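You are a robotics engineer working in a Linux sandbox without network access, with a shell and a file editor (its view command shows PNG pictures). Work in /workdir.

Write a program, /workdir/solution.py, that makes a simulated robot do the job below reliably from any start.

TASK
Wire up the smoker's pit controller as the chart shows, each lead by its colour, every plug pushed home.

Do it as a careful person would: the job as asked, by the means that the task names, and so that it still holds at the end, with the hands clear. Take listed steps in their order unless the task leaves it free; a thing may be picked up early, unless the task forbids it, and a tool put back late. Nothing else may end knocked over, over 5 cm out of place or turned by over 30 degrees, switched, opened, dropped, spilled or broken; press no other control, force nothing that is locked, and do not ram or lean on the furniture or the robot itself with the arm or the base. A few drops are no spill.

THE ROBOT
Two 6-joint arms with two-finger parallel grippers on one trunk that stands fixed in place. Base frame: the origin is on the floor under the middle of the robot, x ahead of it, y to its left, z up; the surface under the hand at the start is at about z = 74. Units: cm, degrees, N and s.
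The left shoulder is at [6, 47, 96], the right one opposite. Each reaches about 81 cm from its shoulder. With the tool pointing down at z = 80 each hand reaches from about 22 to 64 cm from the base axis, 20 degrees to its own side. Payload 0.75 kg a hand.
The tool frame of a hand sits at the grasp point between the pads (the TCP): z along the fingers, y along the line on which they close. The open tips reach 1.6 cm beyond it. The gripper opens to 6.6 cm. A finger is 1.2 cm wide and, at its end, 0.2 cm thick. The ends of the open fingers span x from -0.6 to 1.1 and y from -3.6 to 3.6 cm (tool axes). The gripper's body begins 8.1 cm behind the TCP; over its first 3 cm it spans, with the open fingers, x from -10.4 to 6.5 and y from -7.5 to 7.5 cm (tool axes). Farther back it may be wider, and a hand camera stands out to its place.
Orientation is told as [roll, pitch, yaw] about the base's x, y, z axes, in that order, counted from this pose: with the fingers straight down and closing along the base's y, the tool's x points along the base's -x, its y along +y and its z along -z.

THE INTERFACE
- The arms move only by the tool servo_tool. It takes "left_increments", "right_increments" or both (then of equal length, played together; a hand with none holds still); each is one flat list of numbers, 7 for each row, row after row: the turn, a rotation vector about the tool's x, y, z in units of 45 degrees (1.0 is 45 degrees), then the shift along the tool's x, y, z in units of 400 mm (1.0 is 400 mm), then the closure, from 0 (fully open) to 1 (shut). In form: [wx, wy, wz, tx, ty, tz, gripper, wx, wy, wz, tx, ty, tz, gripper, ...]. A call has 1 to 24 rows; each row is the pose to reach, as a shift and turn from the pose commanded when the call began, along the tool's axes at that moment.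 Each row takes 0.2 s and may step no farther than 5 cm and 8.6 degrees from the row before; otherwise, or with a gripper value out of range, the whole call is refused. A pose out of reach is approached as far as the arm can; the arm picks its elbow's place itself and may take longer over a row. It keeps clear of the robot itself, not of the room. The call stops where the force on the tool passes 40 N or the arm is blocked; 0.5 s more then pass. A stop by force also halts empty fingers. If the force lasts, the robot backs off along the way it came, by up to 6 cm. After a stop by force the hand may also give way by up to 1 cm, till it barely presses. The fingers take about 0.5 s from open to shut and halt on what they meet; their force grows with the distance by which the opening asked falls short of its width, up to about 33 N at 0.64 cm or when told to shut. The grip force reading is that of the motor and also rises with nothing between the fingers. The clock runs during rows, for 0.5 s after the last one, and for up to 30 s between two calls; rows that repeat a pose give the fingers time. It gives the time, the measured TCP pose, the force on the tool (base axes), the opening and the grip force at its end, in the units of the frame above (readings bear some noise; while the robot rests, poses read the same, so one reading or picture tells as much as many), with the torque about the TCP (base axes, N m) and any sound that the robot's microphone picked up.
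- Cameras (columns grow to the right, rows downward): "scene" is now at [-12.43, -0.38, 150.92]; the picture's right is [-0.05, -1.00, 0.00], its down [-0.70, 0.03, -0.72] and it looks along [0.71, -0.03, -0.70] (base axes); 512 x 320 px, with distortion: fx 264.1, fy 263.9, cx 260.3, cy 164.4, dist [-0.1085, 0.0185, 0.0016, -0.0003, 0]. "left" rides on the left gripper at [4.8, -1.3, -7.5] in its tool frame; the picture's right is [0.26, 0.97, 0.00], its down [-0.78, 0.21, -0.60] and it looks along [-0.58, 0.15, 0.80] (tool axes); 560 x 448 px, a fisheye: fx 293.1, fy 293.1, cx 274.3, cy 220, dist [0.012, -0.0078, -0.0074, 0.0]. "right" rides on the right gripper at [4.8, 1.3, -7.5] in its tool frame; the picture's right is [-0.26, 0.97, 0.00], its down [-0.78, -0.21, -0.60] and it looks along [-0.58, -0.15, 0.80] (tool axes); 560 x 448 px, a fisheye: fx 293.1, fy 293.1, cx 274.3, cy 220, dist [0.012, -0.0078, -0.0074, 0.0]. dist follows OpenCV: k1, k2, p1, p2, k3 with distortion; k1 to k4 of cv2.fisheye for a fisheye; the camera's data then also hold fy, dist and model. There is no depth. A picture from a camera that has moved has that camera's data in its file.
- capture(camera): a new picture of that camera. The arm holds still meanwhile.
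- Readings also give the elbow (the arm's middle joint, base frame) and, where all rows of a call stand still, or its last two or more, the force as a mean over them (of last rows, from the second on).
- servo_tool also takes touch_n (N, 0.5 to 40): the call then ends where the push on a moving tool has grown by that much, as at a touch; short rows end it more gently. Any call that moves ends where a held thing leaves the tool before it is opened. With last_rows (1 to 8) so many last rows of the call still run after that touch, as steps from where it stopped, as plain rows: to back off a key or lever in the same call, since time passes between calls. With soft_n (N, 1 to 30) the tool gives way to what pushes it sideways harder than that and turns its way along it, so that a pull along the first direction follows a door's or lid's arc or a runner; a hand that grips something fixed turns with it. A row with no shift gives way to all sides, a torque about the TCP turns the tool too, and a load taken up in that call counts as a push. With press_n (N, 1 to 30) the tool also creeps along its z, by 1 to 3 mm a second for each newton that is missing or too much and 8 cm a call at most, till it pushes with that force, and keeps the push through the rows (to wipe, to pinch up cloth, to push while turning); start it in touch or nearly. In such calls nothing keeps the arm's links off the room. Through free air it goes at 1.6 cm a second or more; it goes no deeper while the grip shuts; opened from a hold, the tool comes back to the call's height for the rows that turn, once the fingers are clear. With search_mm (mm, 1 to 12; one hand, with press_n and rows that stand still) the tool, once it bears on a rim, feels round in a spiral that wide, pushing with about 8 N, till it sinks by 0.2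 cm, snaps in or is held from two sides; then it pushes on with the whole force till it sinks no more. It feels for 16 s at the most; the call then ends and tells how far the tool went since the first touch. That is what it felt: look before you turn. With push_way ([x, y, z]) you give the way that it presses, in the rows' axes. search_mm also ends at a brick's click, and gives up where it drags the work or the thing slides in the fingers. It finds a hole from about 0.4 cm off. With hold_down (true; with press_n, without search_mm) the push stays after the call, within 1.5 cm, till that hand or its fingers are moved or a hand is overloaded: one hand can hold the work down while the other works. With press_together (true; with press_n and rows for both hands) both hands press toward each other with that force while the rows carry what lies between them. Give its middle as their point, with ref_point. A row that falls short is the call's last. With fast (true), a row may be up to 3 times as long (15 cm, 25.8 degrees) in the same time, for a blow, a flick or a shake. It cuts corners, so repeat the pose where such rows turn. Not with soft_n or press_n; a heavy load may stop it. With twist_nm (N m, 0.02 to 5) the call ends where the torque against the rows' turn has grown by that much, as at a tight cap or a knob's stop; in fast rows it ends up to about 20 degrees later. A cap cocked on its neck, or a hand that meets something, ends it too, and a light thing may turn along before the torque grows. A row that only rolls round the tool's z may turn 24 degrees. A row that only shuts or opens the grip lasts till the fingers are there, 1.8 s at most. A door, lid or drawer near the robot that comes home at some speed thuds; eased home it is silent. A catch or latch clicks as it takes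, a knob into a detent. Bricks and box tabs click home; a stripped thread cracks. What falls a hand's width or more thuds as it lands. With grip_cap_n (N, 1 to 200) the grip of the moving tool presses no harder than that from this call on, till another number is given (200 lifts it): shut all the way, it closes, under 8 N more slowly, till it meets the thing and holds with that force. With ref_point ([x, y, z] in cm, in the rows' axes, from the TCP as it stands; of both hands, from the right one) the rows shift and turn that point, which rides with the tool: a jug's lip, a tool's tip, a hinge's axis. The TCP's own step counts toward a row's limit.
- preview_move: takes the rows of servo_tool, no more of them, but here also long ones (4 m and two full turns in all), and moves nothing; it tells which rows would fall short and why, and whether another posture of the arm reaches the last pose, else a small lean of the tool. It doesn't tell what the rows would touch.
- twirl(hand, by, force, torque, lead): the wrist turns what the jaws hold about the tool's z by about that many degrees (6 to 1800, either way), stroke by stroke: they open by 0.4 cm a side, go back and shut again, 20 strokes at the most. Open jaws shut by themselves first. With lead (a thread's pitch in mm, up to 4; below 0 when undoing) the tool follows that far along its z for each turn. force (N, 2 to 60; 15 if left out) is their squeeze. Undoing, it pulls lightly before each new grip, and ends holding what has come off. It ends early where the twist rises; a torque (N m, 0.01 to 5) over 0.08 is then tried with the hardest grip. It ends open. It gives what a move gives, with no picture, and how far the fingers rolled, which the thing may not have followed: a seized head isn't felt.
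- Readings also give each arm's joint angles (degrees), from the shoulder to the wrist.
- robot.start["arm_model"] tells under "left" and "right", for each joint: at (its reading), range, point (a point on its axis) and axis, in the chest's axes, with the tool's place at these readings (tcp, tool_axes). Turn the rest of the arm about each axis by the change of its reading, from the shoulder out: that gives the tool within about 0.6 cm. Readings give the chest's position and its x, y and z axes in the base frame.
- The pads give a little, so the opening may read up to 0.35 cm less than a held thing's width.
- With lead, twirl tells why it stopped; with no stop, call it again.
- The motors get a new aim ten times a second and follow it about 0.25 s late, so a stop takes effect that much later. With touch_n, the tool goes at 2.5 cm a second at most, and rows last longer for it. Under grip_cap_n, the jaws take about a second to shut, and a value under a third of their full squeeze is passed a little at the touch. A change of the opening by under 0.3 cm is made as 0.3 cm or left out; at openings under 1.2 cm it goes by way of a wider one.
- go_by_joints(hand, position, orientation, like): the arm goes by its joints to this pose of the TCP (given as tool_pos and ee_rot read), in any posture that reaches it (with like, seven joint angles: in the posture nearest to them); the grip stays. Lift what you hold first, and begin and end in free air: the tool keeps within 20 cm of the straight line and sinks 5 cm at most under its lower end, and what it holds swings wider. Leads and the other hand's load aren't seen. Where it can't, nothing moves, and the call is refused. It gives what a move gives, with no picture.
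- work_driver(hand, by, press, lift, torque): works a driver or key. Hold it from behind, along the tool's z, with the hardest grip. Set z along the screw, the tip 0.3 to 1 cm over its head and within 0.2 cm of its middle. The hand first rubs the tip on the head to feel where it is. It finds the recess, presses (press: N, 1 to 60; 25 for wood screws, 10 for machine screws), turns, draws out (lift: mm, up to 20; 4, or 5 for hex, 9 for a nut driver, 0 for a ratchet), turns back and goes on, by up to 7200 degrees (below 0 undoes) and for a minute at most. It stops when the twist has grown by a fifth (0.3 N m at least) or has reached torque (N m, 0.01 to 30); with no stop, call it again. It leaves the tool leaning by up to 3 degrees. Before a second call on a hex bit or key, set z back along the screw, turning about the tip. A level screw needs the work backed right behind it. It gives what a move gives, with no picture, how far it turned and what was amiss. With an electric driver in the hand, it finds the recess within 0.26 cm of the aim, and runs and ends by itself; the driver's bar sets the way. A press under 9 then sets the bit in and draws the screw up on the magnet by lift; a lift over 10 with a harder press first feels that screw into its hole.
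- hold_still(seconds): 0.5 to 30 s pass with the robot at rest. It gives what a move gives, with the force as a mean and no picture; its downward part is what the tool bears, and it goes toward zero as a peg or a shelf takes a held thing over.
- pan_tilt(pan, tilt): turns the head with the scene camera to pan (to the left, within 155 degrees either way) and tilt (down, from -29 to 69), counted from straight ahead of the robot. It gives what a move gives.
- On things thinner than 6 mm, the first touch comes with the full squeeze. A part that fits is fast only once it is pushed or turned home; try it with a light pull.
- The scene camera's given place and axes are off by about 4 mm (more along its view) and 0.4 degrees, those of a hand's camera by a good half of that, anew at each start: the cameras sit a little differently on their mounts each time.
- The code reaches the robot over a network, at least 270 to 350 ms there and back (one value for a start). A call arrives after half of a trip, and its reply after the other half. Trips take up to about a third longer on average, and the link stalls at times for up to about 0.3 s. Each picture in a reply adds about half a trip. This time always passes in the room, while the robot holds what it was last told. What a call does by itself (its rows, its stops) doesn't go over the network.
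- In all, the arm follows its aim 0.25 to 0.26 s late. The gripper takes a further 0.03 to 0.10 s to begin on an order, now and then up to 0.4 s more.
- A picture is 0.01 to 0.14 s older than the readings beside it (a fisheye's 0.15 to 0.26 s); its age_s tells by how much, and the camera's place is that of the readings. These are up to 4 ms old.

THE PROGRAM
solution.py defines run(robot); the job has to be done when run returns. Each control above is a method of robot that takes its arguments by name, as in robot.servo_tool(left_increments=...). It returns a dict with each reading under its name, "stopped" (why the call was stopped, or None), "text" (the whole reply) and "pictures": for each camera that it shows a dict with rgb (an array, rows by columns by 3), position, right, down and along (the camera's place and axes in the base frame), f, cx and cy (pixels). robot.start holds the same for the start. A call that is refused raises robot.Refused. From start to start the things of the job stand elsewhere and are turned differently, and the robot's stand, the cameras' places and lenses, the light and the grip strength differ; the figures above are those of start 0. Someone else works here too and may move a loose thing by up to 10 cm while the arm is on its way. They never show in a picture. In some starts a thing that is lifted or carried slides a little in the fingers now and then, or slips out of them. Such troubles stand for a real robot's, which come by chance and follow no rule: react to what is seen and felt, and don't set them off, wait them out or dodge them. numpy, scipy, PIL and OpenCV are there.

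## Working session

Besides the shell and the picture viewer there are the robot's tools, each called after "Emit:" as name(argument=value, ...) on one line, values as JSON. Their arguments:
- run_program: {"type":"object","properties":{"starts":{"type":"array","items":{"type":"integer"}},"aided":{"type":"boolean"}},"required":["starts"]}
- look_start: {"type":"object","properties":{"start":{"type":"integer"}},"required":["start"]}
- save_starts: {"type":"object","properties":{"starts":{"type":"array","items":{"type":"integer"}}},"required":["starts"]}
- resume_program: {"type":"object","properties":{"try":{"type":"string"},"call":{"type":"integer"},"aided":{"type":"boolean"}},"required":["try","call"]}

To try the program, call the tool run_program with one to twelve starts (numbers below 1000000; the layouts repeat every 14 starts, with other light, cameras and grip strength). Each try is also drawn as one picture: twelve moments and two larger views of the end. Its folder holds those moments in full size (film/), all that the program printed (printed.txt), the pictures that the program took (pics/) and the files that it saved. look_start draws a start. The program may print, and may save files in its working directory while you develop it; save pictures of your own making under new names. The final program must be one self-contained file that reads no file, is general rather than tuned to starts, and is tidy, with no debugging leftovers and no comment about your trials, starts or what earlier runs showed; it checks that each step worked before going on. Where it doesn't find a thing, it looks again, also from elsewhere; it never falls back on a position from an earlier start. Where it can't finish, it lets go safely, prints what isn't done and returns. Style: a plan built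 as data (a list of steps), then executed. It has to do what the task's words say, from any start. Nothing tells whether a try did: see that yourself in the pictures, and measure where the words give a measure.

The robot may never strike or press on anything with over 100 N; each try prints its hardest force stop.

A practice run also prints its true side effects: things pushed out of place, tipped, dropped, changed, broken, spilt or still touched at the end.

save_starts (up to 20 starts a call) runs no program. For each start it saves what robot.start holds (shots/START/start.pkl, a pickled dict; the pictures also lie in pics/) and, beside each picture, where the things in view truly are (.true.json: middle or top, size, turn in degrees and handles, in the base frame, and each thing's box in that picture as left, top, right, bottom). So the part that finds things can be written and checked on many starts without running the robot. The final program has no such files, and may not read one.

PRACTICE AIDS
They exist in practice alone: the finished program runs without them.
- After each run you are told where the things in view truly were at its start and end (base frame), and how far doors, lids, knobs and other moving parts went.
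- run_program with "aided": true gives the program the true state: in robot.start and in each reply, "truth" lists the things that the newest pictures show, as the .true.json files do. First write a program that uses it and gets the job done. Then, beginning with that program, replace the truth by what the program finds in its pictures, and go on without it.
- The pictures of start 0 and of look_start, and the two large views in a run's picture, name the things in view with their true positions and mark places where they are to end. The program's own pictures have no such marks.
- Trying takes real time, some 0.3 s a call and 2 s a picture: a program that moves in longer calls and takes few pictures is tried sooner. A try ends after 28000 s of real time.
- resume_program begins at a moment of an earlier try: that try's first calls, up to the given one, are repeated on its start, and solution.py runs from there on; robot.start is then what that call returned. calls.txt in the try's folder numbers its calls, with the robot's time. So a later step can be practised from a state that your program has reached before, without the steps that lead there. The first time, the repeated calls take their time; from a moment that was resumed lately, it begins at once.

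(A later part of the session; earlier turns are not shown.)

Emit:
run_program(starts=[1,2,3,4,5,6], aided=true)

```text
start 1: the program ran to its end; ended at 519 s after 263 calls; force stops 10, the hardest at 41 N; side effects: none; picture: runs/012_start1/film.png
truly, at the start (base frame, cm): yellow lead middle [26.7, 27.9, 74.2]; yellow plug middle [38.5, 33.6, 74.6], turned -87.0 degrees; yellow plug middle [39.1, 23.6, 74.6], turned -87.0 degrees; red lead middle [30.5, 8.6, 74.3]; red plug middle [42.6, 13.1, 74.6], turned -93.0 degrees; red plug middle [42.2, 3.1, 74.6], turned -93.0 degrees; blue lead middle [35.2, -10.1, 74.3]; blue plug middle [46.3, -3.2, 74.6], turned -80.0 degrees; blue plug middle [48.0, -13.0, 74.6], turned -80.0 degrees; green lead middle [30.0, -25.5, 74.3]; green plug middle [39.5, -16.5, 74.6], turned -69.0 degrees; green plug middle [43.1, -25.9, 74.6], turned -69.0 degrees; black lead middle [32.8, -39.6, 74.3]; black plug middle [43.8, -32.7, 74.6], turned -81.0 degrees; black plug middle [45.4, -42.6, 74.6], turned -81.0 degrees; wiring chart middle [76.6, -1.8, 91.8], turned -92.0 degrees
truly, at the end (base frame, cm): yellow lead middle [37.1, 10.7, 74.5]; yellow plug middle [38.6, 30.8, 74.6], turned -10.0 degrees; yellow plug middle [51.3, -1.3, 75.0], turned -110.0 degrees; red lead middle [34.5, 4.4, 74.3]; red plug middle [42.9, 13.0, 74.6], turned -74.0 degrees; red plug middle [48.0, 4.9, 74.6], turned -65.0 degrees; blue lead middle [38.4, -11.3, 74.5]; blue plug middle [51.5, -13.1, 75.7], turned -113.0 degrees; blue plug middle [48.0, -13.1, 74.6], turned -79.0 degrees; green lead middle [30.0, -25.5, 74.3]; green plug middle [39.5, -16.5, 74.6], turned -69.0 degrees; green plug middle [43.1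, -25.9, 74.6], turned -69.0 degrees; black lead middle [32.8, -39.6, 74.3]; black plug middle [43.8, -32.7, 74.6], turned -81.0 degrees; black plug middle [45.4, -42.6, 74.6], turned -81.0 degrees; wiring chart middle [76.6, -1.8, 91.8], turned -92.0 degrees
Not done: the fingers do not hold the blue plug alone
Not done: the red plug has turned in the fingers
Not done: the left arm was stopped: stopped in row 4 (left hand): the force on the tool passed its limit at 40 N (the readings are from after the stop); the commanded pose is now the measured one

start 2: the program ran to its end; ended at 415 s after 212 calls; force stops 3, the hardest at 40 N; side effects: none; picture: runs/012_start2/film.png
truly, at the start (base frame, cm): yellow lead middle [29.9, 23.2, 74.4]; yellow plug middle [37.6, 33.8, 74.6], turned -59.0 degrees; yellow plug middle [42.8, 25.3, 74.6], turned -59.0 degrees; red lead middle [29.5, 15.4, 74.3]; red plug middle [41.7, 19.9, 74.7], turned -94.0 degrees; red plug middle [41.0, 9.8, 74.6], turned -92.0 degrees; blue lead middle [27.4, -5.2, 74.3]; blue plug middle [37.6, 3.0, 74.6], turned -74.0 degrees; blue plug middle [40.4, -6.6, 74.6], turned -74.0 degrees; green lead middle [28.0, -22.4, 74.3]; green plug middle [39.3, -15.7, 74.6], turned -82.0 degrees; green plug middle [40.7, -25.6, 74.6], turned -82.0 degrees; black lead middle [29.7, -42.1, 74.3]; black plug middle [39.6, -33.8, 74.6], turned -73.0 degrees; black plug middle [42.6, -43.4, 74.6], turned -73.0 degrees; wiring chart middle [73.3, -9.1, 91.8], turned -87.0 degrees
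truly, at the end (base frame, cm): yellow lead middle [34.3, 12.2, 75.2]; yellow plug middle [37.8, 32.5, 74.6], turned -16.0 degrees; yellow plug middle [47.0, -0.7, 78.5], turned -93.0 degrees; red lead middle [35.5, 2.0, 75.9]; red plug middle [37.3, -6.4, 75.0], turned -174.0 degrees; red plug middle [47.6, 3.4, 78.5], turned -89.0 degrees; blue lead middle [33.8, -11.4, 75.2]; blue plug middle [47.8, -13.4, 78.5], turned -90.0 degrees; blue plug middle [40.5, -6.9, 74.6], turned -50.0 degrees; green lead middle [28.0, -22.4, 74.3]; green plug middle [39.3, -15.7, 74.6], turned -82.0 degrees; green plug middle [40.7, -25.6, 74.6], turned -82.0 degrees; black lead middle [29.7, -42.1, 74.3]; black plug middle [39.6, -33.8, 74.6], turned -73.0 degrees; black plug middle [42.6, -43.4, 74.6], turned -73.0 degrees; wiring chart middle [73.3, -9.1, 91.8], turned -87.0 degrees
Not done: the left arm was stopped: stopped in row 4 (left hand): the force on the tool passed its limit at 40 N (the readings are from after the stop); the commanded pose is now the measured one

start 3: the program ran to its end; ended at 430 s after 215 calls; force stops 4, the hardest at 40 N; side effects: none; picture: runs/012_start3/film.png
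truly, at the start (base frame, cm): yellow lead middle [28.6, 25.5, 74.3]; yellow plug middle [37.1, 35.5, 74.6], turned -63.0 degrees; yellow plug middle [41.6, 26.6, 74.6], turned -63.0 degrees; red lead middle [33.1, 6.9, 74.3]; red plug middle [45.0, 11.8, 74.6], turned -91.0 degrees; red plug middle [45.0, 1.8, 74.6], turned -91.0 degrees; blue lead middle [32.8, 0.7, 74.4]; blue plug middle [45.1, 5.4, 74.6], turned -94.0 degrees; blue plug middle [44.6, -4.6, 74.6], turned -88.0 degrees; green lead middle [30.1, -13.5, 74.3]; green plug middle [37.2, -2.4, 74.7], turned -57.0 degrees; green plug middle [42.9, -10.6, 74.6], turned -55.0 degrees; black lead middle [31.5, -36.7, 74.3]; black plug middle [41.2, -28.2, 74.6], turned -72.0 degrees; black plug middle [44.3, -37.7, 74.6], turned -72.0 degrees
truly, at the end (base frame, cm): yellow lead middle [37.4, 14.6, 75.4]; yellow plug middle [37.5, 34.6, 74.6], turned -12.0 degrees; yellow plug middle [52.8, 4.2, 78.5], turned -90.0 degrees; red lead middle [36.9, 8.4, 74.3]; red plug middle [45.1, 11.9, 74.6], turned -100.0 degrees; red plug middle [51.2, 8.8, 74.6], turned -74.0 degrees; blue lead middle [37.9, -3.5, 75.1]; blue plug middle [52.1, -8.3, 78.3], turned -94.0 degrees; blue plug middle [44.5, -4.7, 74.6], turned -81.0 degrees; green lead middle [30.1, -13.5, 74.3]; green plug middle [37.2, -2.4, 74.7], turned -55.0 degrees; green plug middle [42.9, -10.6, 74.6], turned -55.0 degrees; black lead middle [31.5, -36.7, 74.3]; black plug middle [41.2, -28.2, 74.6], turned -72.0 degrees; black plug middle [44.3, -37.7, 74.6], turned -72.0 degrees; wiring chart middle [76.4, 0.5, 91.8], turned -89.0 degrees
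Not done: the fingers do not hold the blue plug alone
Not done: the left arm was stopped: stopped in row 4 (left hand): the force on the tool passed its limit at 40 N (the readings are from after the stop); the commanded pose is now the measured one

start 4: the program ran to its end; ended at 674 s after 327 calls; force stops 12, the hardest at 40 N; side effects: none; picture: runs/012_start4/film.png
truly, at the start (base frame, cm): yellow lead middle [30.8, 36.9, 74.3]; yellow plug middle [43.9, 37.6, 74.6], turned -110.0 degrees; yellow plug middle [40.5, 28.1, 74.6], turned -110.0 degrees; red lead middle [32.9, 14.3, 74.4]; red plug middle [42.6, 22.7, 74.6], turned -71.0 degrees; red plug middle [45.8, 13.2, 74.6], turned -74.0 degrees; blue lead middle [32.3, 2.7, 74.3]; blue plug middle [45.0, 5.4, 74.7], turned -100.0 degrees; blue plug middle [43.2, -4.4, 74.6], turned -101.0 degrees; green lead middle [37.2, -13.2, 74.3]; green plug middle [49.3, -8.0, 74.6], turned -89.0 degrees; green plug middle [49.4, -18.0, 74.6], turned -89.0 degrees; black lead middle [27.3, -31.5, 74.2]; black plug middle [39.8, -28.4, 74.6], turned -99.0 degrees; black plug middle [38.2, -38.3, 74.6], turned -99.0 degrees
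truly, at the end (base frame, cm): yellow lead middle [38.9, 15.7, 75.2]; yellow plug middle [43.3, 35.2, 74.6], turned -23.0 degrees; yellow plug middle [52.1, 4.2, 78.4], turned -90.0 degrees; red lead middle [36.6, 9.9, 74.4]; red plug middle [42.6, 22.3, 74.6], turned -48.0 degrees; red plug middle [50.4, 9.9, 74.8], turned -83.0 degrees; blue lead middle [34.5, -0.3, 74.4]; blue plug middle [47.5, -4.7, 74.6], turned -117.0 degrees; blue plug middle [43.2, -4.9, 74.6], turned -94.0 degrees; green lead middle [37.2, -13.2, 74.3]; green plug middle [49.3, -8.0, 74.6], turned -89.0 degrees; green plug middle [49.4, -18.0, 74.6], turned -89.0 degrees; black lead middle [27.3, -31.5, 74.2]; black plug middle [39.8, -28.4, 74.6], turned -99.0 degrees; black plug middle [38.2, -38.3, 74.6], turned -99.0 degrees; wiring chart middle [78.4, -6.5, 91.8], turned -86.0 degrees
Not done: the right arm was stopped: stopped in row 4 (right hand): the force on the tool passed its limit at 40 N (the readings are from after the stop); the commanded pose is now the measured one
Not done: the red plug does not go into controller POWER
Not done: the left arm was stopped: stopped in row 4 (left hand): the force on the tool passed its limit at 40 N (the readings are from after the stop); the commanded pose is now the measured one

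start 5: the program ran to its end; ended at 548 s after 260 calls; force stops 9, the hardest at 41 N; side effects: none; picture: runs/012_start5/film.png
truly, at the start (base frame, cm): yellow lead middle [32.7, 35.9, 74.3]; yellow plug middle [44.0, 42.6, 74.6], turned -81.0 degrees; yellow plug middle [45.5, 32.7, 74.6], turned -81.0 degrees; red lead middle [33.1, 18.5, 74.4]; red plug middle [43.2, 27.1, 74.6], turned -70.0 degrees; red plug middle [45.5, 17.6, 74.6], turned -71.0 degrees; blue lead middle [36.0, 5.7, 74.5]; blue plug middle [46.9, 11.7, 74.6], turned -86.0 degrees; blue plug middle [49.1, 2.1, 74.6], turned -84.0 degrees; green lead middle [30.7, -9.5, 74.4]; green plug middle [42.7, -4.1, 74.6], turned -87.0 degrees; green plug middle [43.0, -14.0, 74.6], turned -90.0 degrees; black lead middle [28.4, -21.0, 74.3]; black plug middle [41.3, -22.4, 74.6], turned -120.0 degrees; black plug middle [36.3, -31.1, 74.6], turned -120.0 degrees
truly, at the end (base frame, cm): yellow lead middle [36.4, 21.5, 74.5]; yellow plug middle [43.6, 39.6, 74.6], turned -21.0 degrees; yellow plug middle [47.8, 8.8, 75.4], turned -106.0 degrees; red lead middle [38.6, 10.5, 74.3]; red plug middle [48.9, 15.1, 74.6], turned -92.0 degrees; red plug middle [51.4, 9.7, 74.6], turned -70.0 degrees; blue lead middle [39.5, 0.5, 74.5]; blue plug middle [51.0, -4.2, 74.8], turned -108.0 degrees; blue plug middle [49.0, 2.0, 74.6], turned -72.0 degrees; green lead middle [30.7, -9.5, 74.4]; green plug middle [42.7, -4.1, 74.6], turned -87.0 degrees; green plug middle [43.0, -14.0, 74.6], turned -90.0 degrees; black lead middle [28.4, -21.0, 74.3]; black plug middle [41.3, -22.4, 74.6], turned -120.0 degrees; black plug middle [36.3, -31.1, 74.6], turned -120.0 degrees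; wiring chart middle [80.1, 3.2, 91.8], turned -87.0 degrees
Not done: the right arm was stopped: stopped in row 4 (right hand): the force on the tool passed its limit at 40 N (the readings are from after the stop); the commanded pose is now the measured one
Not done: the red plug has turned in the fingers
Not done: the yellow plug does not go into controller PIT

start 6: the program ran to its end; ended at 499 s after 264 calls; force stops 5, the hardest at 40 N; side effects: none; picture: runs/012_start6/film.png
truly, at the start (base frame, cm): yellow lead middle [28.8, 36.1, 74.3]; yellow plug middle [42.5, 36.3, 74.6], turned -101.0 degrees; yellow plug middle [38.1, 28.7, 74.6], turned -104.0 degrees; red lead middle [32.5, 19.6, 74.3]; red plug middle [45.6, 18.7, 74.6], turned -110.0 degrees; red plug middle [40.8, 10.1, 74.6], turned -117.0 degrees; blue lead middle [34.0, -7.2, 74.3]; blue plug middle [44.2, 1.0, 74.6], turned -74.0 degrees; blue plug middle [47.0, -8.7, 74.6], turned -74.0 degrees; green lead middle [27.1, -17.6, 74.3]; green plug middle [34.0, -6.4, 74.7], turned -54.0 degrees; green plug middle [39.8, -14.5, 74.6], turned -54.0 degrees; black lead middle [36.8, -42.7, 74.3]; black plug middle [47.6, -35.6, 74.6], turned -80.0 degrees; black plug middle [49.4, -45.5, 74.6], turned -80.0 degrees
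truly, at the end (base frame, cm): yellow lead middle [35.3, 8.9, 74.3]; yellow plug middle [38.3, 28.2, 74.6], turned -17.0 degrees; yellow plug middle [49.5, -2.0, 74.6], turned -104.0 degrees; red lead middle [38.3, 7.7, 75.2]; red plug middle [46.4, 18.9, 74.6], turned -67.0 degrees; red plug middle [52.4, 3.4, 78.5], turned -90.0 degrees; blue lead middle [38.8, -11.8, 75.4]; blue plug middle [52.7, -13.4, 78.4], turned -90.0 degrees; blue plug middle [46.8, -8.8, 74.6], turned -62.0 degrees; green lead middle [28.0, -17.7, 74.3]; green plug middle [37.1, -8.7, 74.7], turned -67.0 degrees; green plug middle [39.8, -14.6, 74.6], turned -53.0 degrees; black lead middle [36.8, -42.7, 74.3]; black plug middle [47.6, -35.6, 74.6], turned -80.0 degrees; black plug middle [49.4, -45.5, 74.6], turned -80.0 degrees; wiring chart middle [78.7, 0.9, 91.8], turned -87.0 degrees
Not done: the left arm was stopped: stopped in row 4 (left hand): the force on the tool passed its limit at 40 N (the readings are from after the stop); the commanded pose is now the measured one
Not done: the fingers do not hold the yellow plug alone
```

```bash
cd /workdir; ls runs | tail -6; grep -h -E "RESULT|END|!!" runs/012*/dbg.txt
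```

```text
012_start1
012_start2
012_start3
012_start4
012_start5
012_start6
RESULT 0 blue False False 14
RESULT 0 blue True True 29
RESULT 2 blue False False 36
RESULT 2 blue False False 36
RESULT 2 blue False False 36
   !! watch_plug: the fingers do not hold the blue plug alone
   !! insert: the fingers do not hold the blue plug alone
RESULT 0 red True True 19
RESULT 2 red False False 36
RESULT 2 red False False 36
RESULT 2 red False False 14
RESULT 2 red False False 36
   !! insert: the red plug has turned in the fingers
RESULT 2 yellow False False 36
   !! insert: the left arm was stopped: stopped in row 4 (left hand): the force on the tool passed its limit at 40 N (the readings are from after the stop); the commanded pose is now the measured one
END t=518 calls=263 cpu=17
RESULT 1 blue True True 19
RESULT 2 blue True True 19
RESULT 0 blue True True 24
RESULT 1 red True True 19
RESULT 2 red False False 36
RESULT 2 red True True 14
RESULT 0 red True True 19
RESULT 2 yellow False False 36
   !! insert: the left arm was stopped: stopped in row 4 (left hand): the force on the tool passed its limit at 40 N (the readings are from after the stop); the commanded pose is now the measured one
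END t=415 calls=212 cpu=17
RESULT 2 blue False False 36
   !! watch_plug: the fingers do not hold the blue plug alone
   !! insert: the fingers do not hold the blue plug alone
RESULT 1 red True True 19
RESULT 2 red False False 36
RESULT 2 red False False 36
   !! insert: the left arm was stopped: stopped in row 4 (left hand): the force on the tool passed its limit at 40 N (the readings are from after the stop); the commanded pose is now the measured one
RESULT 0 yellow False False 14
RESULT 0 yellow True True 24
RESULT 1 yellow True True 24
RESULT 2 yellow True True 19
END t=430 calls=215 cpu=16
RESULT 1 blue False False 14
RESULT 1 blue False False 14
RESULT 1 blue True True 19
RESULT 2 blue False False 36
   !! insert: the right arm was stopped: stopped in row 4 (right hand): the force on the tool passed its limit at 40 N (the readings are from after the stop); the commanded pose is now the measured one
RESULT 0 red True True 19
RESULT 2 red False False 36
RESULT 2 red False False 36
RESULT 2 red False False 36
RESULT 2 red False False 36
RESULT 2 red False False 36
   !! insert: the red plug does not go into controller POWER
RESULT 0 yellow True True 24
RESULT 2 yellow False False 36
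   !! insert: the left arm was stopped: stopped in row 4 (left hand): the force on the tool passed its limit at 40 N (the readings are from after the stop); the commanded pose is now the measured one
END t=674 calls=327 cpu=24
RESULT 0 blue False False 14
RESULT 0 blue True True 24
RESULT 2 red False False 36
   !! insert: the red plug has turned in the fingers
RESULT 2 yellow False False 36
RESULT 2 yellow False False 36
RESULT 2 yellow False False 36
RESULT 2 yellow False False 36
RESULT 2 yellow False False 36
   !! insert: the yellow plug does not go into controller PIT
END t=548 calls=260 cpu=20
RESULT 0 blue False False 14
RESULT 0 blue False False 14
RESULT 0 blue False False 14
RESULT 0 blue False False 14
RESULT 0 blue True True 24
RESULT 2 blue True True 19
RESULT 1 blue True True 19
RESULT 2 red False False 36
   !! insert: the left arm was stopped: stopped in row 4 (left hand): the force on the tool passed its limit at 40 N (the readings are from after the stop); the commanded pose is now the measured one
RESULT 1 yellow True True 19
RESULT 2 yellow False False 14
RESULT 2 yellow False False 36
   !! watch_plug: the fingers do not hold the yellow plug alone
   !! insert: the fingers do not hold the yellow plug alone
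END t=499 calls=264 cpu=20
```

```bash
cd /workdir; for s in 6 4; do echo == $s; awk '/insert\(/{c++} c==1' runs/012_start$s/dbg.txt | cut -c1-200 | head -$((s==6?125:70)); done
```

```text
== 6
#50 t=100 insert(right, blue, controller DAMPER)
     #52 creep err [-0.03  0.1   0.17] F [-8.9 -9.9  2.7] T [ 0.14 -0.03  0.06] trim [0.12 0.16 0.58]
  #53 look right n=130/181 plates=103 surprise=1.5  jump [ 0.03 -0.1   0.1  -0.08  0.09 -0.  ]
     fit blue [-0.06 -0.05 -0.03  0.18  1.18 -0.69] 60/64 [-5.28 -8.53  0.04] [ 0.7  1.4 -0.8] true [48.9, -13.4, 78.6] 0 tilt 0 mine [49.4, -13.4, 78.5]
     fit blue [-0.08 -0.04 -0.02  0.15  1.39 -0.73] 60/64 [-5.3  -8.53  0.05] [ 0.7  1.6 -0.8] true [48.9, -13.4, 78.6] 0 tilt 0 mine [49.4, -13.4, 78.5]
   -> watch_plug [ 0.54 -0.05  1.69] [ 179.8  -31.1 -179.2]
     #54 creep err [-0.05 -0.02  0.08] F [-9.  -9.8  3.1] T [ 0.01  0.05 -0.11] trim [0.14 0.18 0.53]
     #55 creep err [0.01 0.11 0.04] F [-5.6 -4.9  2.8] T [-0.18  0.11 -0.23] trim [0.14 0.12 0.51]
  #56 look right n=133/182 plates=107 surprise=0.3  jump [-0.01 -0.02  0.06 -0.09  0.06  0.05]
     fit blue [-0.07 -0.04 -0.01  0.16  1.6  -1.09] 58/63 [-3.9  -8.37  0.01] [ 0.3  0.3 -0.2] true [50.3, -13.3, 78.5] 1 tilt 1 mine [50.8, -13.3, 78.5]
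     fit blue [-0.11 -0.04  0.02  0.11  1.99 -1.12] 58/63 [-3.94 -8.36  0.04] [ 0.2  0.7 -0.2] true [50.3, -13.3, 78.5] 1 tilt 1 mine [50.7, -13.3, 78.5]
   -> watch_plug [ 0.54 -0.04  1.67] [ 179.5  -31.5 -178.7]
     #57 creep err [-0.02 -0.04 -0.02] F [-9.  -7.1  3.1] T [-0.11  0.07 -0.2 ] trim [0.14 0.14 0.52]
     #58 creep err [-0.06 -0.12 -0.  ] F [-10.3  -9.    4.3] T [-0.14  0.1  -0.2 ] trim [0.18 0.21 0.52]
     #59 creep err [0.1  0.09 0.11] F [-9.5 -9.7  3.1] T [ 0.06 -0.07  0.09] trim [0.12 0.15 0.45]
     #60 creep err [-0.35  0.3  -0.18] F [-16.6 -12.4   4.7] T [ 0.07 -0.09  0.13] trim [ 0.33 -0.02  0.57]
STRAT 0 blue controller DAMPER
     #61 lean 8 F [-16.6  -6.1   4. ] T [-0.24  0.24 -0.08] tip [-0.01  0.33 -0.22]  
     #62 lean 14 F [-26.4  -8.5   6.1] T [ 0.    0.35 -0.02] tip [ 0.01  0.35 -0.24]  
     #63 lean -2 F [-12.5 -11.5   5.2] T [0.2  0.01 0.05] tip [ 0.    0.4  -0.31]  
RESULT 0 blue False False 14
     #65 creep err [ 0.12 -0.1   0.26] F [-9.2 -8.4  1.7] T [-0.16 -0.02 -0.06] trim [0.11 0.18 0.59]
  #66 look right n=143/191 plates=114 surprise=0.7  jump [-0.   -0.01  0.05 -0.15  0.05  0.04]
     fit blue [-0.08 -0.05  0.   -0.29  1.3  -0.41] 59/64 [-5.07 -8.58  0.11] [-0.2 -0.6  0.7] true [49.1, -13.5, 78.6] 2 tilt 2 mine [49.6, -13.5, 78.6]
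     fit blue [-0.14 -0.04  0.05 -0.32  1.8  -0.5 ] 61/64 [-5.12 -8.57  0.15] [-0.2 -0.1  0.6] true [49.1, -13.5, 78.6] 2 tilt 2 mine [49.5, -13.5, 78.6]
   -> watch_plug [ 0.55 -0.05  1.65] [ 179.5  -31.2 -179.5]
     #67 creep err [0.03 0.15 0.18] F [-9.3 -9.8  2.3] T [ 0.17 -0.1   0.18] trim [0.1  0.1  0.49]
     #68 creep err [0.09 0.02 0.03] F [ -8.6 -10.3   1.7] T [ 0.17 -0.1   0.18] trim [0.05 0.09 0.47]
  #69 look right n=134/182 plates=107 surprise=0.7  jump [-0.01  0.01  0.06 -0.15 -0.03  0.03]
     fit blue [-0.07 -0.05 -0.03 -0.02  1.75 -0.58] 59/64 [-3.8  -8.45 -0.16] [ 0.6  0.6 -0.2] true [50.4, -13.3, 78.4] 1 tilt 1 mine [50.8, -13.4, 78.3]
     fit blue [-0.11 -0.04  0.01 -0.05  2.28 -0.6 ] 58/63 [-3.85 -8.44 -0.13] [ 0.6  1.2 -0.2] true [50.4, -13.3, 78.4] 1 tilt 1 mine [50.8, -13.4, 78.3]
   -> watch_plug [ 0.55 -0.05  1.68] [ 179.6  -31.6 -179.3]
     #70 creep err [ 0.05 -0.   -0.14] F [ -9.5 -10.6   3.4] T [0.25 0.01 0.1 ] trim [0.01 0.09 0.55]
     #71 creep err [-0.   -0.11 -0.01] F [-9.5 -9.4  2.9] T [-0.17  0.02 -0.09] trim [0.   0.16 0.56]
     #72 creep err [-0.07  0.07  0.1 ] F [-10.1 -10.7   3.1] T [-0.01 -0.03  0.08] trim [0.05 0.11 0.49]
     #73 creep err [-0.35  0.28 -0.09] F [-14.  -11.    3.7] T [ 0.06 -0.03  0.13] trim [ 0.26 -0.04  0.55]
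STRAT 0 blue controller DAMPER
     #74 lean 8 F [-18.9  -7.9   5.6] T [-0.28  0.07 -0.03] tip [ 0.01  0.33 -0.25]  
     #75 lean 14 F [-23.   -5.9   5.3] T [-0.07  0.42 -0.17] tip [ 0.01  0.34 -0.28]  
     #76 lean -2 F [-6.3 -5.7  3.6] T [0.13 0.06 0.  ] tip [-0.01  0.36 -0.33]  
RESULT 0 blue False False 14
     #78 creep err [0.19 0.06 0.31] F [ -8.9 -10.6   2.4] T [ 0.06 -0.06  0.11] trim [0.1  0.13 0.49]
  #79 look right n=155/204 plates=125 surprise=0.5  jump [ 0.    0.01  0.05 -0.21  0.05  0.04]
     fit blue [-0.08 -0.06 -0.   -0.07  0.8  -0.72] 62/66 [-4.99 -8.4   0.4 ] [ 0.6 -1.2 -0.2] true [49.2, -13.3, 78.9] 1 tilt 2 mine [49.6, -13.4, 78.8]
     fit blue [-0.13 -0.04  0.04 -0.1   1.31 -0.63] 59/64 [-5.04 -8.39  0.44] [ 0.6 -0.7 -0.1] true [49.2, -13.3, 78.9] 1 tilt 2 mine [49.6, -13.3, 78.9]
   -> watch_plug [ 0.54 -0.06  1.66] [ 179.5  -30.7 -179.2]
     #80 creep err [0.08 0.13 0.04] F [ -8.8 -10.1   2. ] T [ 0.18 -0.11  0.19] trim [0.06 0.06 0.47]
     #81 creep err [-0.05 -0.03 -0.01] F [ -9.1 -10.    3.1] T [ 0.14 -0.09  0.16] trim [0.09 0.07 0.48]
  #82 look right n=139/184 plates=109 surprise=0.4  jump [-0.01 -0.    0.07 -0.15  0.05  0.05]
     fit blue [-0.07 -0.05 -0.03 -0.09  0.83 -0.19] 63/65 [-3.95 -8.5   0.03] [0.  0.1 0.8] true [50.2, -13.4, 78.5] 1 tilt 1 mine [50.7, -13.5, 78.5]
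     fit blue [-0.12 -0.04  0.01 -0.05  1.52 -0.15] 61/64 [-4.   -8.48  0.06] [0.  0.8 0.8] true [50.2, -13.4, 78.5] 1 tilt 1 mine [50.6, -13.4, 78.5]
   -> watch_plug [ 0.55 -0.05  1.68] [ 179.8  -30.7 -179.8]
     #83 creep err [ 0.12 -0.08  0.01] F [ -9.5 -10.7   2.2] T [ 0.2  -0.03  0.18] trim [0.02 0.12 0.47]
     #84 creep err [-0.05 -0.05 -0.08] F [-9.5 -9.2  3.6] T [-0.13 -0.01  0.  ] trim [0.04 0.15 0.53]
     #85 creep err [-0.08  0.05  0.01] F [-10.8 -10.4   3. ] T [ 0.07 -0.06  0.08] trim [0.09 0.13 0.52]
     #86 creep err [-0.36  0.16 -0.09] F [-15.2 -11.5   3.9] T [ 0.11 -0.06  0.13] trim [0.3  0.04 0.58]
STRAT 0 blue controller DAMPER
     #87 lean 8 F [-14.8  -4.2   4.9] T [-0.28  0.36 -0.21] tip [-0.01  0.18 -0.01]  
     #88 lean 14 F [-25.6 -10.5   4.9] T [0.12 0.3  0.15] tip [ 0.    0.2  -0.01]  
     #89 lean -2 F [-12.1 -11.    4. ] T [ 0.21 -0.05  0.08] tip [-0.03  0.28 -0.27]  
RESULT 0 blue False False 14
     #91 creep err [ 0.17 -0.01  0.35] F [-8.5 -9.7  2.6] T [-0.11 -0.06  0.01] trim [0.08 0.1  0.47]
  #92 look right n=147/199 plates=119 surprise=0.5  jump [-0.01 -0.    0.04 -0.14  0.02  0.06]
     fit blue [-0.08 -0.05 -0.02 -0.08 -0.01 -0.31] 63/65 [-5.   -8.33  0.32] [ 0.4 -1.1 -0.3] true [49.2, -13.2, 78.8] 1 tilt 1 mine [49.6, -13.3, 78.8]
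     fit blue [-0.1  -0.04 -0.   -0.08  0.27 -0.22] 61/65 [-5.02 -8.33  0.34] [ 0.4 -0.9 -0.2] true [49.2, -13.2, 78.8] 1 tilt 1 mine [49.6, -13.3, 78.8]
   -> watch_plug [ 0.55 -0.05  1.67] [ 179.7  -29.9 -179.6]
     #93 creep err [0.08 0.02 0.08] F [ -9.9 -10.    2.6] T [ 0.16 -0.12  0.15] trim [0.04 0.09 0.43]
     #94 creep err [-0.03 -0.07 -0.07] F [-10.5 -11.    2.1] T [ 0.16 -0.09  0.14] trim [0.06 0.13 0.48]
  #95 look right n=142/182 plates=113 surprise=0.4  jump [-0.03 -0.01  0.1  -0.07  0.01  0.09]
     fit blue [-0.07 -0.05 -0.02 -0.08  0.98 -0.31] 58/65 [-3.9  -8.41 -0.15] [0.2 1.1 0. ] true [50.3, -13.3, 78.4] 1 tilt 0 mine [50.7, -13.4, 78.3]
     fit blue [-0.1  -0.05  0.   -0.1   1.36 -0.33] 57/65 [-3.93 -8.41 -0.13] [ 0.2  1.5 -0. ] true [50.3, -13.3, 78.4] 1 tilt 0 mine [50.7, -13.4, 78.3]
   -> watch_plug [ 0.55 -0.05  1.68] [ 179.7  -30.9 -179.6]
     #96 creep err [ 0.09 -0.11 -0.07] F [-10.5  -9.4   3.2] T [ 0.02  0.03 -0.08] trim [-0.    0.2   0.52]
     #97 creep err [-0.05 -0.01 -0.03] F [-9.8 -9.4  3.2] T [ 0.05 -0.07  0.08] trim [0.03 0.2  0.54]
     #98 creep err [-0.    0.04 -0.01] F [-10.7 -10.6   2.2] T [ 0.12 -0.07  0.15] trim [0.03 0.17 0.54]
     #99 creep err [-0.36  0.11 -0.15] F [-15.5 -11.5   4.8] T [ 0.15 -0.03  0.13] trim [0.24 0.1  0.63]
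STRAT 0 blue controller DAMPER
     #100 lean 8 F [-19.8  -9.5   4.2] T [-0.02  0.03  0.12] tip [ 0.    0.31 -0.18]  
     #101 lean 14 F [-26.2 -11.    4. ] T [-0.01  0.08  0.15] tip [ 0.    0.33 -0.2 ]  
     #102 lean -2 F [-10.5 -10.7   3.5] T [ 0.17 -0.05  0.12] tip [-0.04  0.32 -0.24]  
RESULT 0 blue False False 14
     #104 creep err [ 0.03 -0.16  0.01] F [-8.1 -6.5  1.9] T [-0.19  0.04 -0.11] trim [0.14 0.29 0.75]
  #105 look right n=131/179 plates=103 surprise=0.1  jump [-0.04  0.    0.05 -0.17 -0.07  0.  ]
     fit blue [-0.09 -0.04 -0.01 -0.08  0.   -0.21] 52/65 [-5.12 -8.76 -0.01] [ 0.1 -1.1 -0.1] true [49.1, -13.7, 78.5] 1 tilt 1 mine [49.5, -13.7, 78.4]
     fit blue [-0.11 -0.04 -0.   -0.07  0.01 -0.26] 52/65 [-5.14 -8.76  0.01] [ 0.1 -1.1 -0.2] true [49.1, -13.7, 78.5] 1 tilt 1 mine [49.5, -13.7, 78.4]
   -> watch_plug [ 0.56 -0.04  1.67] [ 179.8  -29.9 -179.8]
     #106 creep err [0.1  0.18 0.37] F [-10.4 -10.3   2.5] T [ 0.2  -0.09  0.17] trim [0.09 0.19 0.53]
     #107 creep err [0.08 0.01 0.1 ] F [-11.   -9.6   2.3] T [ 0.18 -0.11  0.13] trim [0.05 0.19 0.47]
  #108 look right n=136/184 plates=111 surprise=0.3  jump [-0.02 -0.01  0.08 -0.16 -0.03  0.05]
     fit blue [-0.1  -0.03 -0.01  0.06  1.67  0.07] 60/64 [-3.83 -8.63  0.05] [0.6 1.6 0.1] true [50.4, -13.5, 78.5] 1 tilt 0 mine [50.8, -13.6, 78.5]
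     fit blue [-0.13 -0.03  0.01  0.01  1.98 -0.07] 60/63 [-3.86 -8.62  0.07] [ 0.6  1.9 -0. ] true [50.4, -13.5, 78.5] 1 tilt 0 mine [50.8, -13.6, 78.5]
   -> watch_plug [ 0.56 -0.03  1.66] [-179.9  -31.6  179.9]
     #109 creep err [-0.16 -0.06  0.03] F [2.7 2.4 2.9] T [-0.17  0.11 -0.16] trim [0.15 0.22 0.45]
     #110 creep err [ 0.14 -0.02  0.03] F [-10.6  -9.9   2.5] T [ 0.18 -0.02  0.12] trim [0.06 0.23 0.43]
     #111 creep err [-0.01  0.09 -0.04] F [-9.8 -9.8  2.1] T [ 0.2  -0.05  0.16] trim [0.07 0.17 0.45]
     #112 creep err [-0.12  0.07 -0.  ] F [-11.3  -9.4   4.1] T [-0.12 -0.03 -0.01] trim [0.14 0.13 0.45]
STRAT 0 blue controller DAMPER
     #113 lean 8 F [-16.4  -9.    2.4] T [-0.08  0.12 -0.08] tip [ 0.35 -0.04 -0.02]  
     #114 lean 14 F [-14.8  -3.8   1.2] T [-0.15  0.26 -0.06] tip [ 0.65 -0.03 -0.  ]  
     #115 lean 19 F [-22.3  -4.7   5. ] T [-0.3   0.47 -0.29] tip [ 0.84 -0.03  0.  ]  
   #116 ['heard: snap']
     #116 lean 24 F [-19.4   0.6   0.1] T [-0.3   0.53 -0.18] tip [ 1.27 -0.02  0.01] {'snap'} 
     #117 lean -2 F [-13.7 -11.6   6.1] T [ 0.1  -0.14  0.01] tip [ 1.29 -0.04  0.  ] {'snap'} 
RESULT 0 blue True True 24
   #118 ['heard: pop']
== 4
#68 t=145 insert(right, blue, controller DAMPER)
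     #70 creep err [-0.06  0.04  0.08] F [ -9.9 -11.3   2. ] T [-0.03 -0.08  0.  ] trim [0.13 0.15 0.47]
  #71 look right n=130/171 plates=97 surprise=2.0  jump [-0.08 -0.05  0.08  0.19  0.06  0.23]
     fit blue [-0.02 -0.04  0.06  0.11  0.27 -0.81] 58/62 [-5.16 -8.54  0.11] [ 0.5  0.6 -1.3] true [49.0, -8.4, 78.6] -1 tilt 0 mine [48.6, -8.7, 78.2]
     fit blue [-0.09 -0.03  0.11  0.07  0.56 -0.71] 55/60 [-5.23 -8.53  0.15] [ 0.4  0.9 -1.2] true [49.0, -8.4, 78.6] -1 tilt 0 mine [48.6, -8.7, 78.3]
   -> watch_plug [ 0.22 -0.04  1.43] [ 179.6  -30.2 -179.1]
     #72 creep err [-0.02  0.08 -0.09] F [-9.9 -9.3  3.3] T [-0.15  0.06 -0.1 ] trim [0.15 0.1  0.52]
     #73 creep err [-0.02  0.02 -0.06] F [-10.4 -10.6   3.1] T [-0.24  0.04 -0.05] trim [0.16 0.08 0.55]
  #74 look right n=129/162 plates=90 surprise=0.6  jump [-0.01 -0.03 -0.02  0.1   0.05  0.1 ]
     fit blue [ 0.01 -0.04  0.04  0.05  0.27 -1.56] 55/62 [-3.94 -8.49 -0.06] [-0.2 -0.1 -0.6] true [50.2, -8.4, 78.4] 0 tilt 1 mine [49.8, -8.7, 78.1]
     fit blue [-0.03 -0.04  0.07  0.04  0.48 -1.58] 56/62 [-3.98 -8.48 -0.03] [-0.2  0.1 -0.7] true [50.2, -8.4, 78.4] 0 tilt 1 mine [49.8, -8.7, 78.1]
   -> watch_plug [ 0.21 -0.04  1.46] [ 179.1  -30.2 -178.2]
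     #75 creep err [-0.02  0.04 -0.07] F [-10.5 -10.5   3.1] T [-0.22 -0.01 -0.1 ] trim [0.18 0.05 0.6 ]
     #76 creep err [ 0.08 -0.02 -0.07] F [-11.3 -10.4   2.7] T [-0.15  0.04 -0.06] trim [0.13 0.07 0.64]
     #77 creep err [0.07 0.1  0.03] F [-11.7 -12.3   2.8] T [ 0.15 -0.13  0.09] trim [0.08 0.01 0.62]
     #78 creep err [-0.3   0.15 -0.02] F [-16.  -15.6   3.9] T [ 0.12 -0.06  0.07] trim [ 0.26 -0.08  0.63]
STRAT 1 blue controller DAMPER
     #79 lean 8 F [-16.7  -7.5   2.1] T [0.1  0.07 0.2 ] tip [ 0.05  0.18 -0.3 ]  
     #80 lean 14 F [-19.5  -6.7   1.8] T [0.12 0.13 0.13] tip [ 0.06  0.21 -0.36]  
     #81 lean -2 F [-3.6 -0.2  4.9] T [-0.26  0.12 -0.25] tip [ 0.06  0.27 -0.36]  
RESULT 1 blue False False 14
     #83 creep err [0.05 0.1  0.26] F [ -9.9 -12.    2.2] T [ 0.15 -0.07  0.15] trim [0.11 0.05 0.64]
  #84 look right n=138/175 plates=97 surprise=0.2  jump [-0.01 -0.   -0.03  0.03  0.01  0.09]
     fit blue [-0.01 -0.05  0.06 -0.11  0.15 -1.1 ] 57/62 [-5.18 -8.39  0.19] [ 0.2 -0.2  0.6] true [49.0, -8.3, 78.7] 2 tilt 1 mine [48.6, -8.6, 78.3]
     fit blue [-0.06 -0.03  0.1  -0.11  0.58 -0.97] 60/60 [-5.24 -8.38  0.23] [0.2 0.2 0.7] true [49.0, -8.3, 78.7] 2 tilt 1 mine [48.5, -8.6, 78.3]
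   -> watch_plug [ 0.21 -0.05  1.44] [ 179.3  -30.1 -178.7]
     #85 creep err [-0.05  0.09  0.11] F [ -9.8 -12.3   2.2] T [ 0.17 -0.12  0.14] trim [0.15 0.   0.58]
     #86 creep err [-0.04  0.04 -0.01] F [-10.2 -12.5   2.8] T [ 0.2  -0.07  0.06] trim [ 0.17 -0.02  0.58]
  #87 look right n=120/164 plates=91 surprise=0.3  jump [-0.    0.01 -0.    0.04 -0.02  0.09]
     fit blue [-0.02 -0.05  0.05 -0.06  0.14 -1.47] 57/61 [-4.   -8.44 -0.13] [ 0.3 -0.1 -0.9] true [50.2, -8.3, 78.4] 1 tilt 1 mine [49.7, -8.7, 78.0]
     fit blue [-0.07 -0.04  0.09 -0.06  0.52 -1.46] 57/61 [-4.05 -8.44 -0.09] [ 0.3  0.3 -0.9] true [50.2, -8.3, 78.4] 1 tilt 1 mine [49.7, -8.7, 78.0]
   -> watch_plug [ 0.23 -0.05  1.44] [ 179.1  -30.1 -178.3]
     #88 creep err [-0.03 -0.11 -0.01] F [-10.4 -10.7   3.6] T [-0.04 -0.02 -0.04] trim [0.2  0.04 0.59]
     #89 creep err [-0.06  0.08  0.01] F [-10.3 -12.    3.8] T [ 0.14 -0.14  0.14] trim [ 0.23 -0.    0.59]
     #90 creep err [0.03 0.11 0.01] F [-11.3 -12.2   2.7] T [ 0.14 -0.14  0.11] trim [ 0.2  -0.07  0.58]
     #91 creep err [-0.32  0.14 -0.13] F [-16.5 -14.7   3.8] T [ 0.09 -0.08  0.17] trim [ 0.38 -0.16  0.66]
STRAT 1 blue controller DAMPER
     #92 lean 8 F [-19.9  -9.3   4.7] T [-0.22  0.11 -0.08] tip [ 0.03  0.17 -0.36]  
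     #93 lean 14 F [-27.2 -12.3   4.7] T [0.   0.04 0.06] tip [ 0.03  0.17 -0.38]  
     #94 lean -2 F [-14.6 -11.8   4.3] T [-0.1  -0.03 -0.04] tip [ 0.01  0.25 -0.39]  
RESULT 1 blue False False 14
     #96 creep err [-0.08 -0.06  0.07] F [-8.4 -9.   2.7] T [-0.17  0.08 -0.13] trim [0.26 0.02 0.7 ]
  #97 look right n=137/179 plates=103 surprise=0.6  jump [-0.   -0.   -0.02 -0.02 -0.04  0.07]
     fit blue [ 0.01 -0.05  0.04 -0.03 -0.63 -0.78] 61/61 [-5.25 -8.54  0.2 ] [ 0.3 -1.   0.3] true [48.9, -8.4, 78.7] 1 tilt 1 mine [48.5, -8.8, 78.3]
     fit blue [ 0.   -0.05  0.05 -0.01 -0.69 -0.75] 61/61 [-5.26 -8.54  0.21] [ 0.3 -1.1  0.3] true [48.9, -8.4, 78.7] 1 tilt 1 mine [48.5, -8.8, 78.3]
   -> watch_plug [ 0.2  -0.05  1.46] [ 179.5  -29.3 -179.1]
     #98 creep err [0.15 0.12 0.1 ] F [-10.4 -11.3   2.6] T [ 0.15 -0.14  0.12] trim [ 0.17 -0.05  0.65]
     #99 creep err [ 0.14 -0.02  0.08] F [-10.9 -11.4   2.8] T [ 0.05 -0.07  0.11] trim [ 0.09 -0.03  0.6 ]
  #100 look right n=129/168 plates=93 surprise=0.7  jump [-0.05 -0.04 -0.03  0.06 -0.05  0.04]
     fit blue [-0.01 -0.06  0.05 -0.01 -0.12 -1.13] 63/64 [-3.8  -8.55  0.25] [ 0.1  0.4 -0.2] true [50.4, -8.4, 78.7] 1 tilt 0 mine [49.9, -8.8, 78.3]
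     fit blue [-0.06 -0.05  0.08 -0.01  0.23 -1.17] 62/63 [-3.85 -8.55  0.29] [ 0.1  0.8 -0.2] true [50.4, -8.4, 78.7] 1 tilt 0 mine [49.9, -8.8, 78.4]
   -> watch_plug [ 0.22 -0.06  1.45] [ 179.3  -29.8 -178.7]
     #101 creep err [0.09 0.04 0.01] F [-3.4 -2.7  3. ] T [-0.23  0.06 -0.06] trim [ 0.04 -0.05  0.59]
     #102 creep err [-0.1  -0.15 -0.01] F [ -9.7 -10.4   3. ] T [-0.17  0.02 -0.06] trim [0.1  0.04 0.6 ]
     #103 creep err [-0.04  0.1  -0.01] F [-10.2 -12.1   2.5] T [ 0.18 -0.12  0.1 ] trim [ 0.13 -0.02  0.61]
     #104 creep err [-0.3   0.14  0.  ] F [-13.3 -12.4   3.7] T [ 0.16 -0.11  0.12] trim [ 0.31 -0.1   0.61]
STRAT 1 blue controller DAMPER
     #105 lean 8 F [-13.6  -8.3   0.2] T [ 0.08 -0.04  0.13] tip [ 0.37 -0.12 -0.09]  
     #106 lean 14 F [-14.1  -1.7   0. ] T [-0.04  0.14  0.06] tip [ 0.76 -0.12 -0.05]  
   #107 ['heard: snap']
     #107 lean 19 F [-16.3  -3.   -0.8] T [-0.03  0.4   0.01] tip [ 1.28 -0.15 -0.06] {'snap'} 
     #108 lean -2 F [-12.9 -12.2   4.9] T [ 0.07 -0.17  0.06] tip [ 1.29 -0.09 -0.06] {'snap'} 
RESULT 1 blue True True 19
   #109 ['heard: pop']
```

```bash
cd /workdir; ls; wc -l src/*.py; cat build.sh
```

```text
__pycache__
an1.py
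an10.py
an11.py
an12.py
an13.py
an2.py
an3.py
an4.py
an5.py
an6.py
an7.py
an8.py
an9.py
ba0.py
ba1.pkl
ba1.py
ba2.pkl
ba2.py
build.sh
dev.py
dev_hooks.py
dev_job.py
exp1.py
exp2.py
exp3.py
exp4.py
exp5.py
exp_lib.py
fing0.py
fing1.pkl
fing1.py
geo.py
kin.py
lib0.py
mont.py
ortho.py
pics
plot.py
plugfit0.py
pv.py
runs
shots
show.py
solution.py
src
start0
t1.py
t2.py
t3.py
t4.py
t5.py
trk.py
v
  120 src/10_base.py
  197 src/20_view.py
  145 src/30_plug.py
  291 src/40_hand.py
   19 src/50_scene.py
   58 src/55_grip.py
  337 src/60_job.py
 1167 total
#!/bin/bash
cd /workdir; cat src/*.py "$@" > solution.py; python3 -m py_compile solution.py
```

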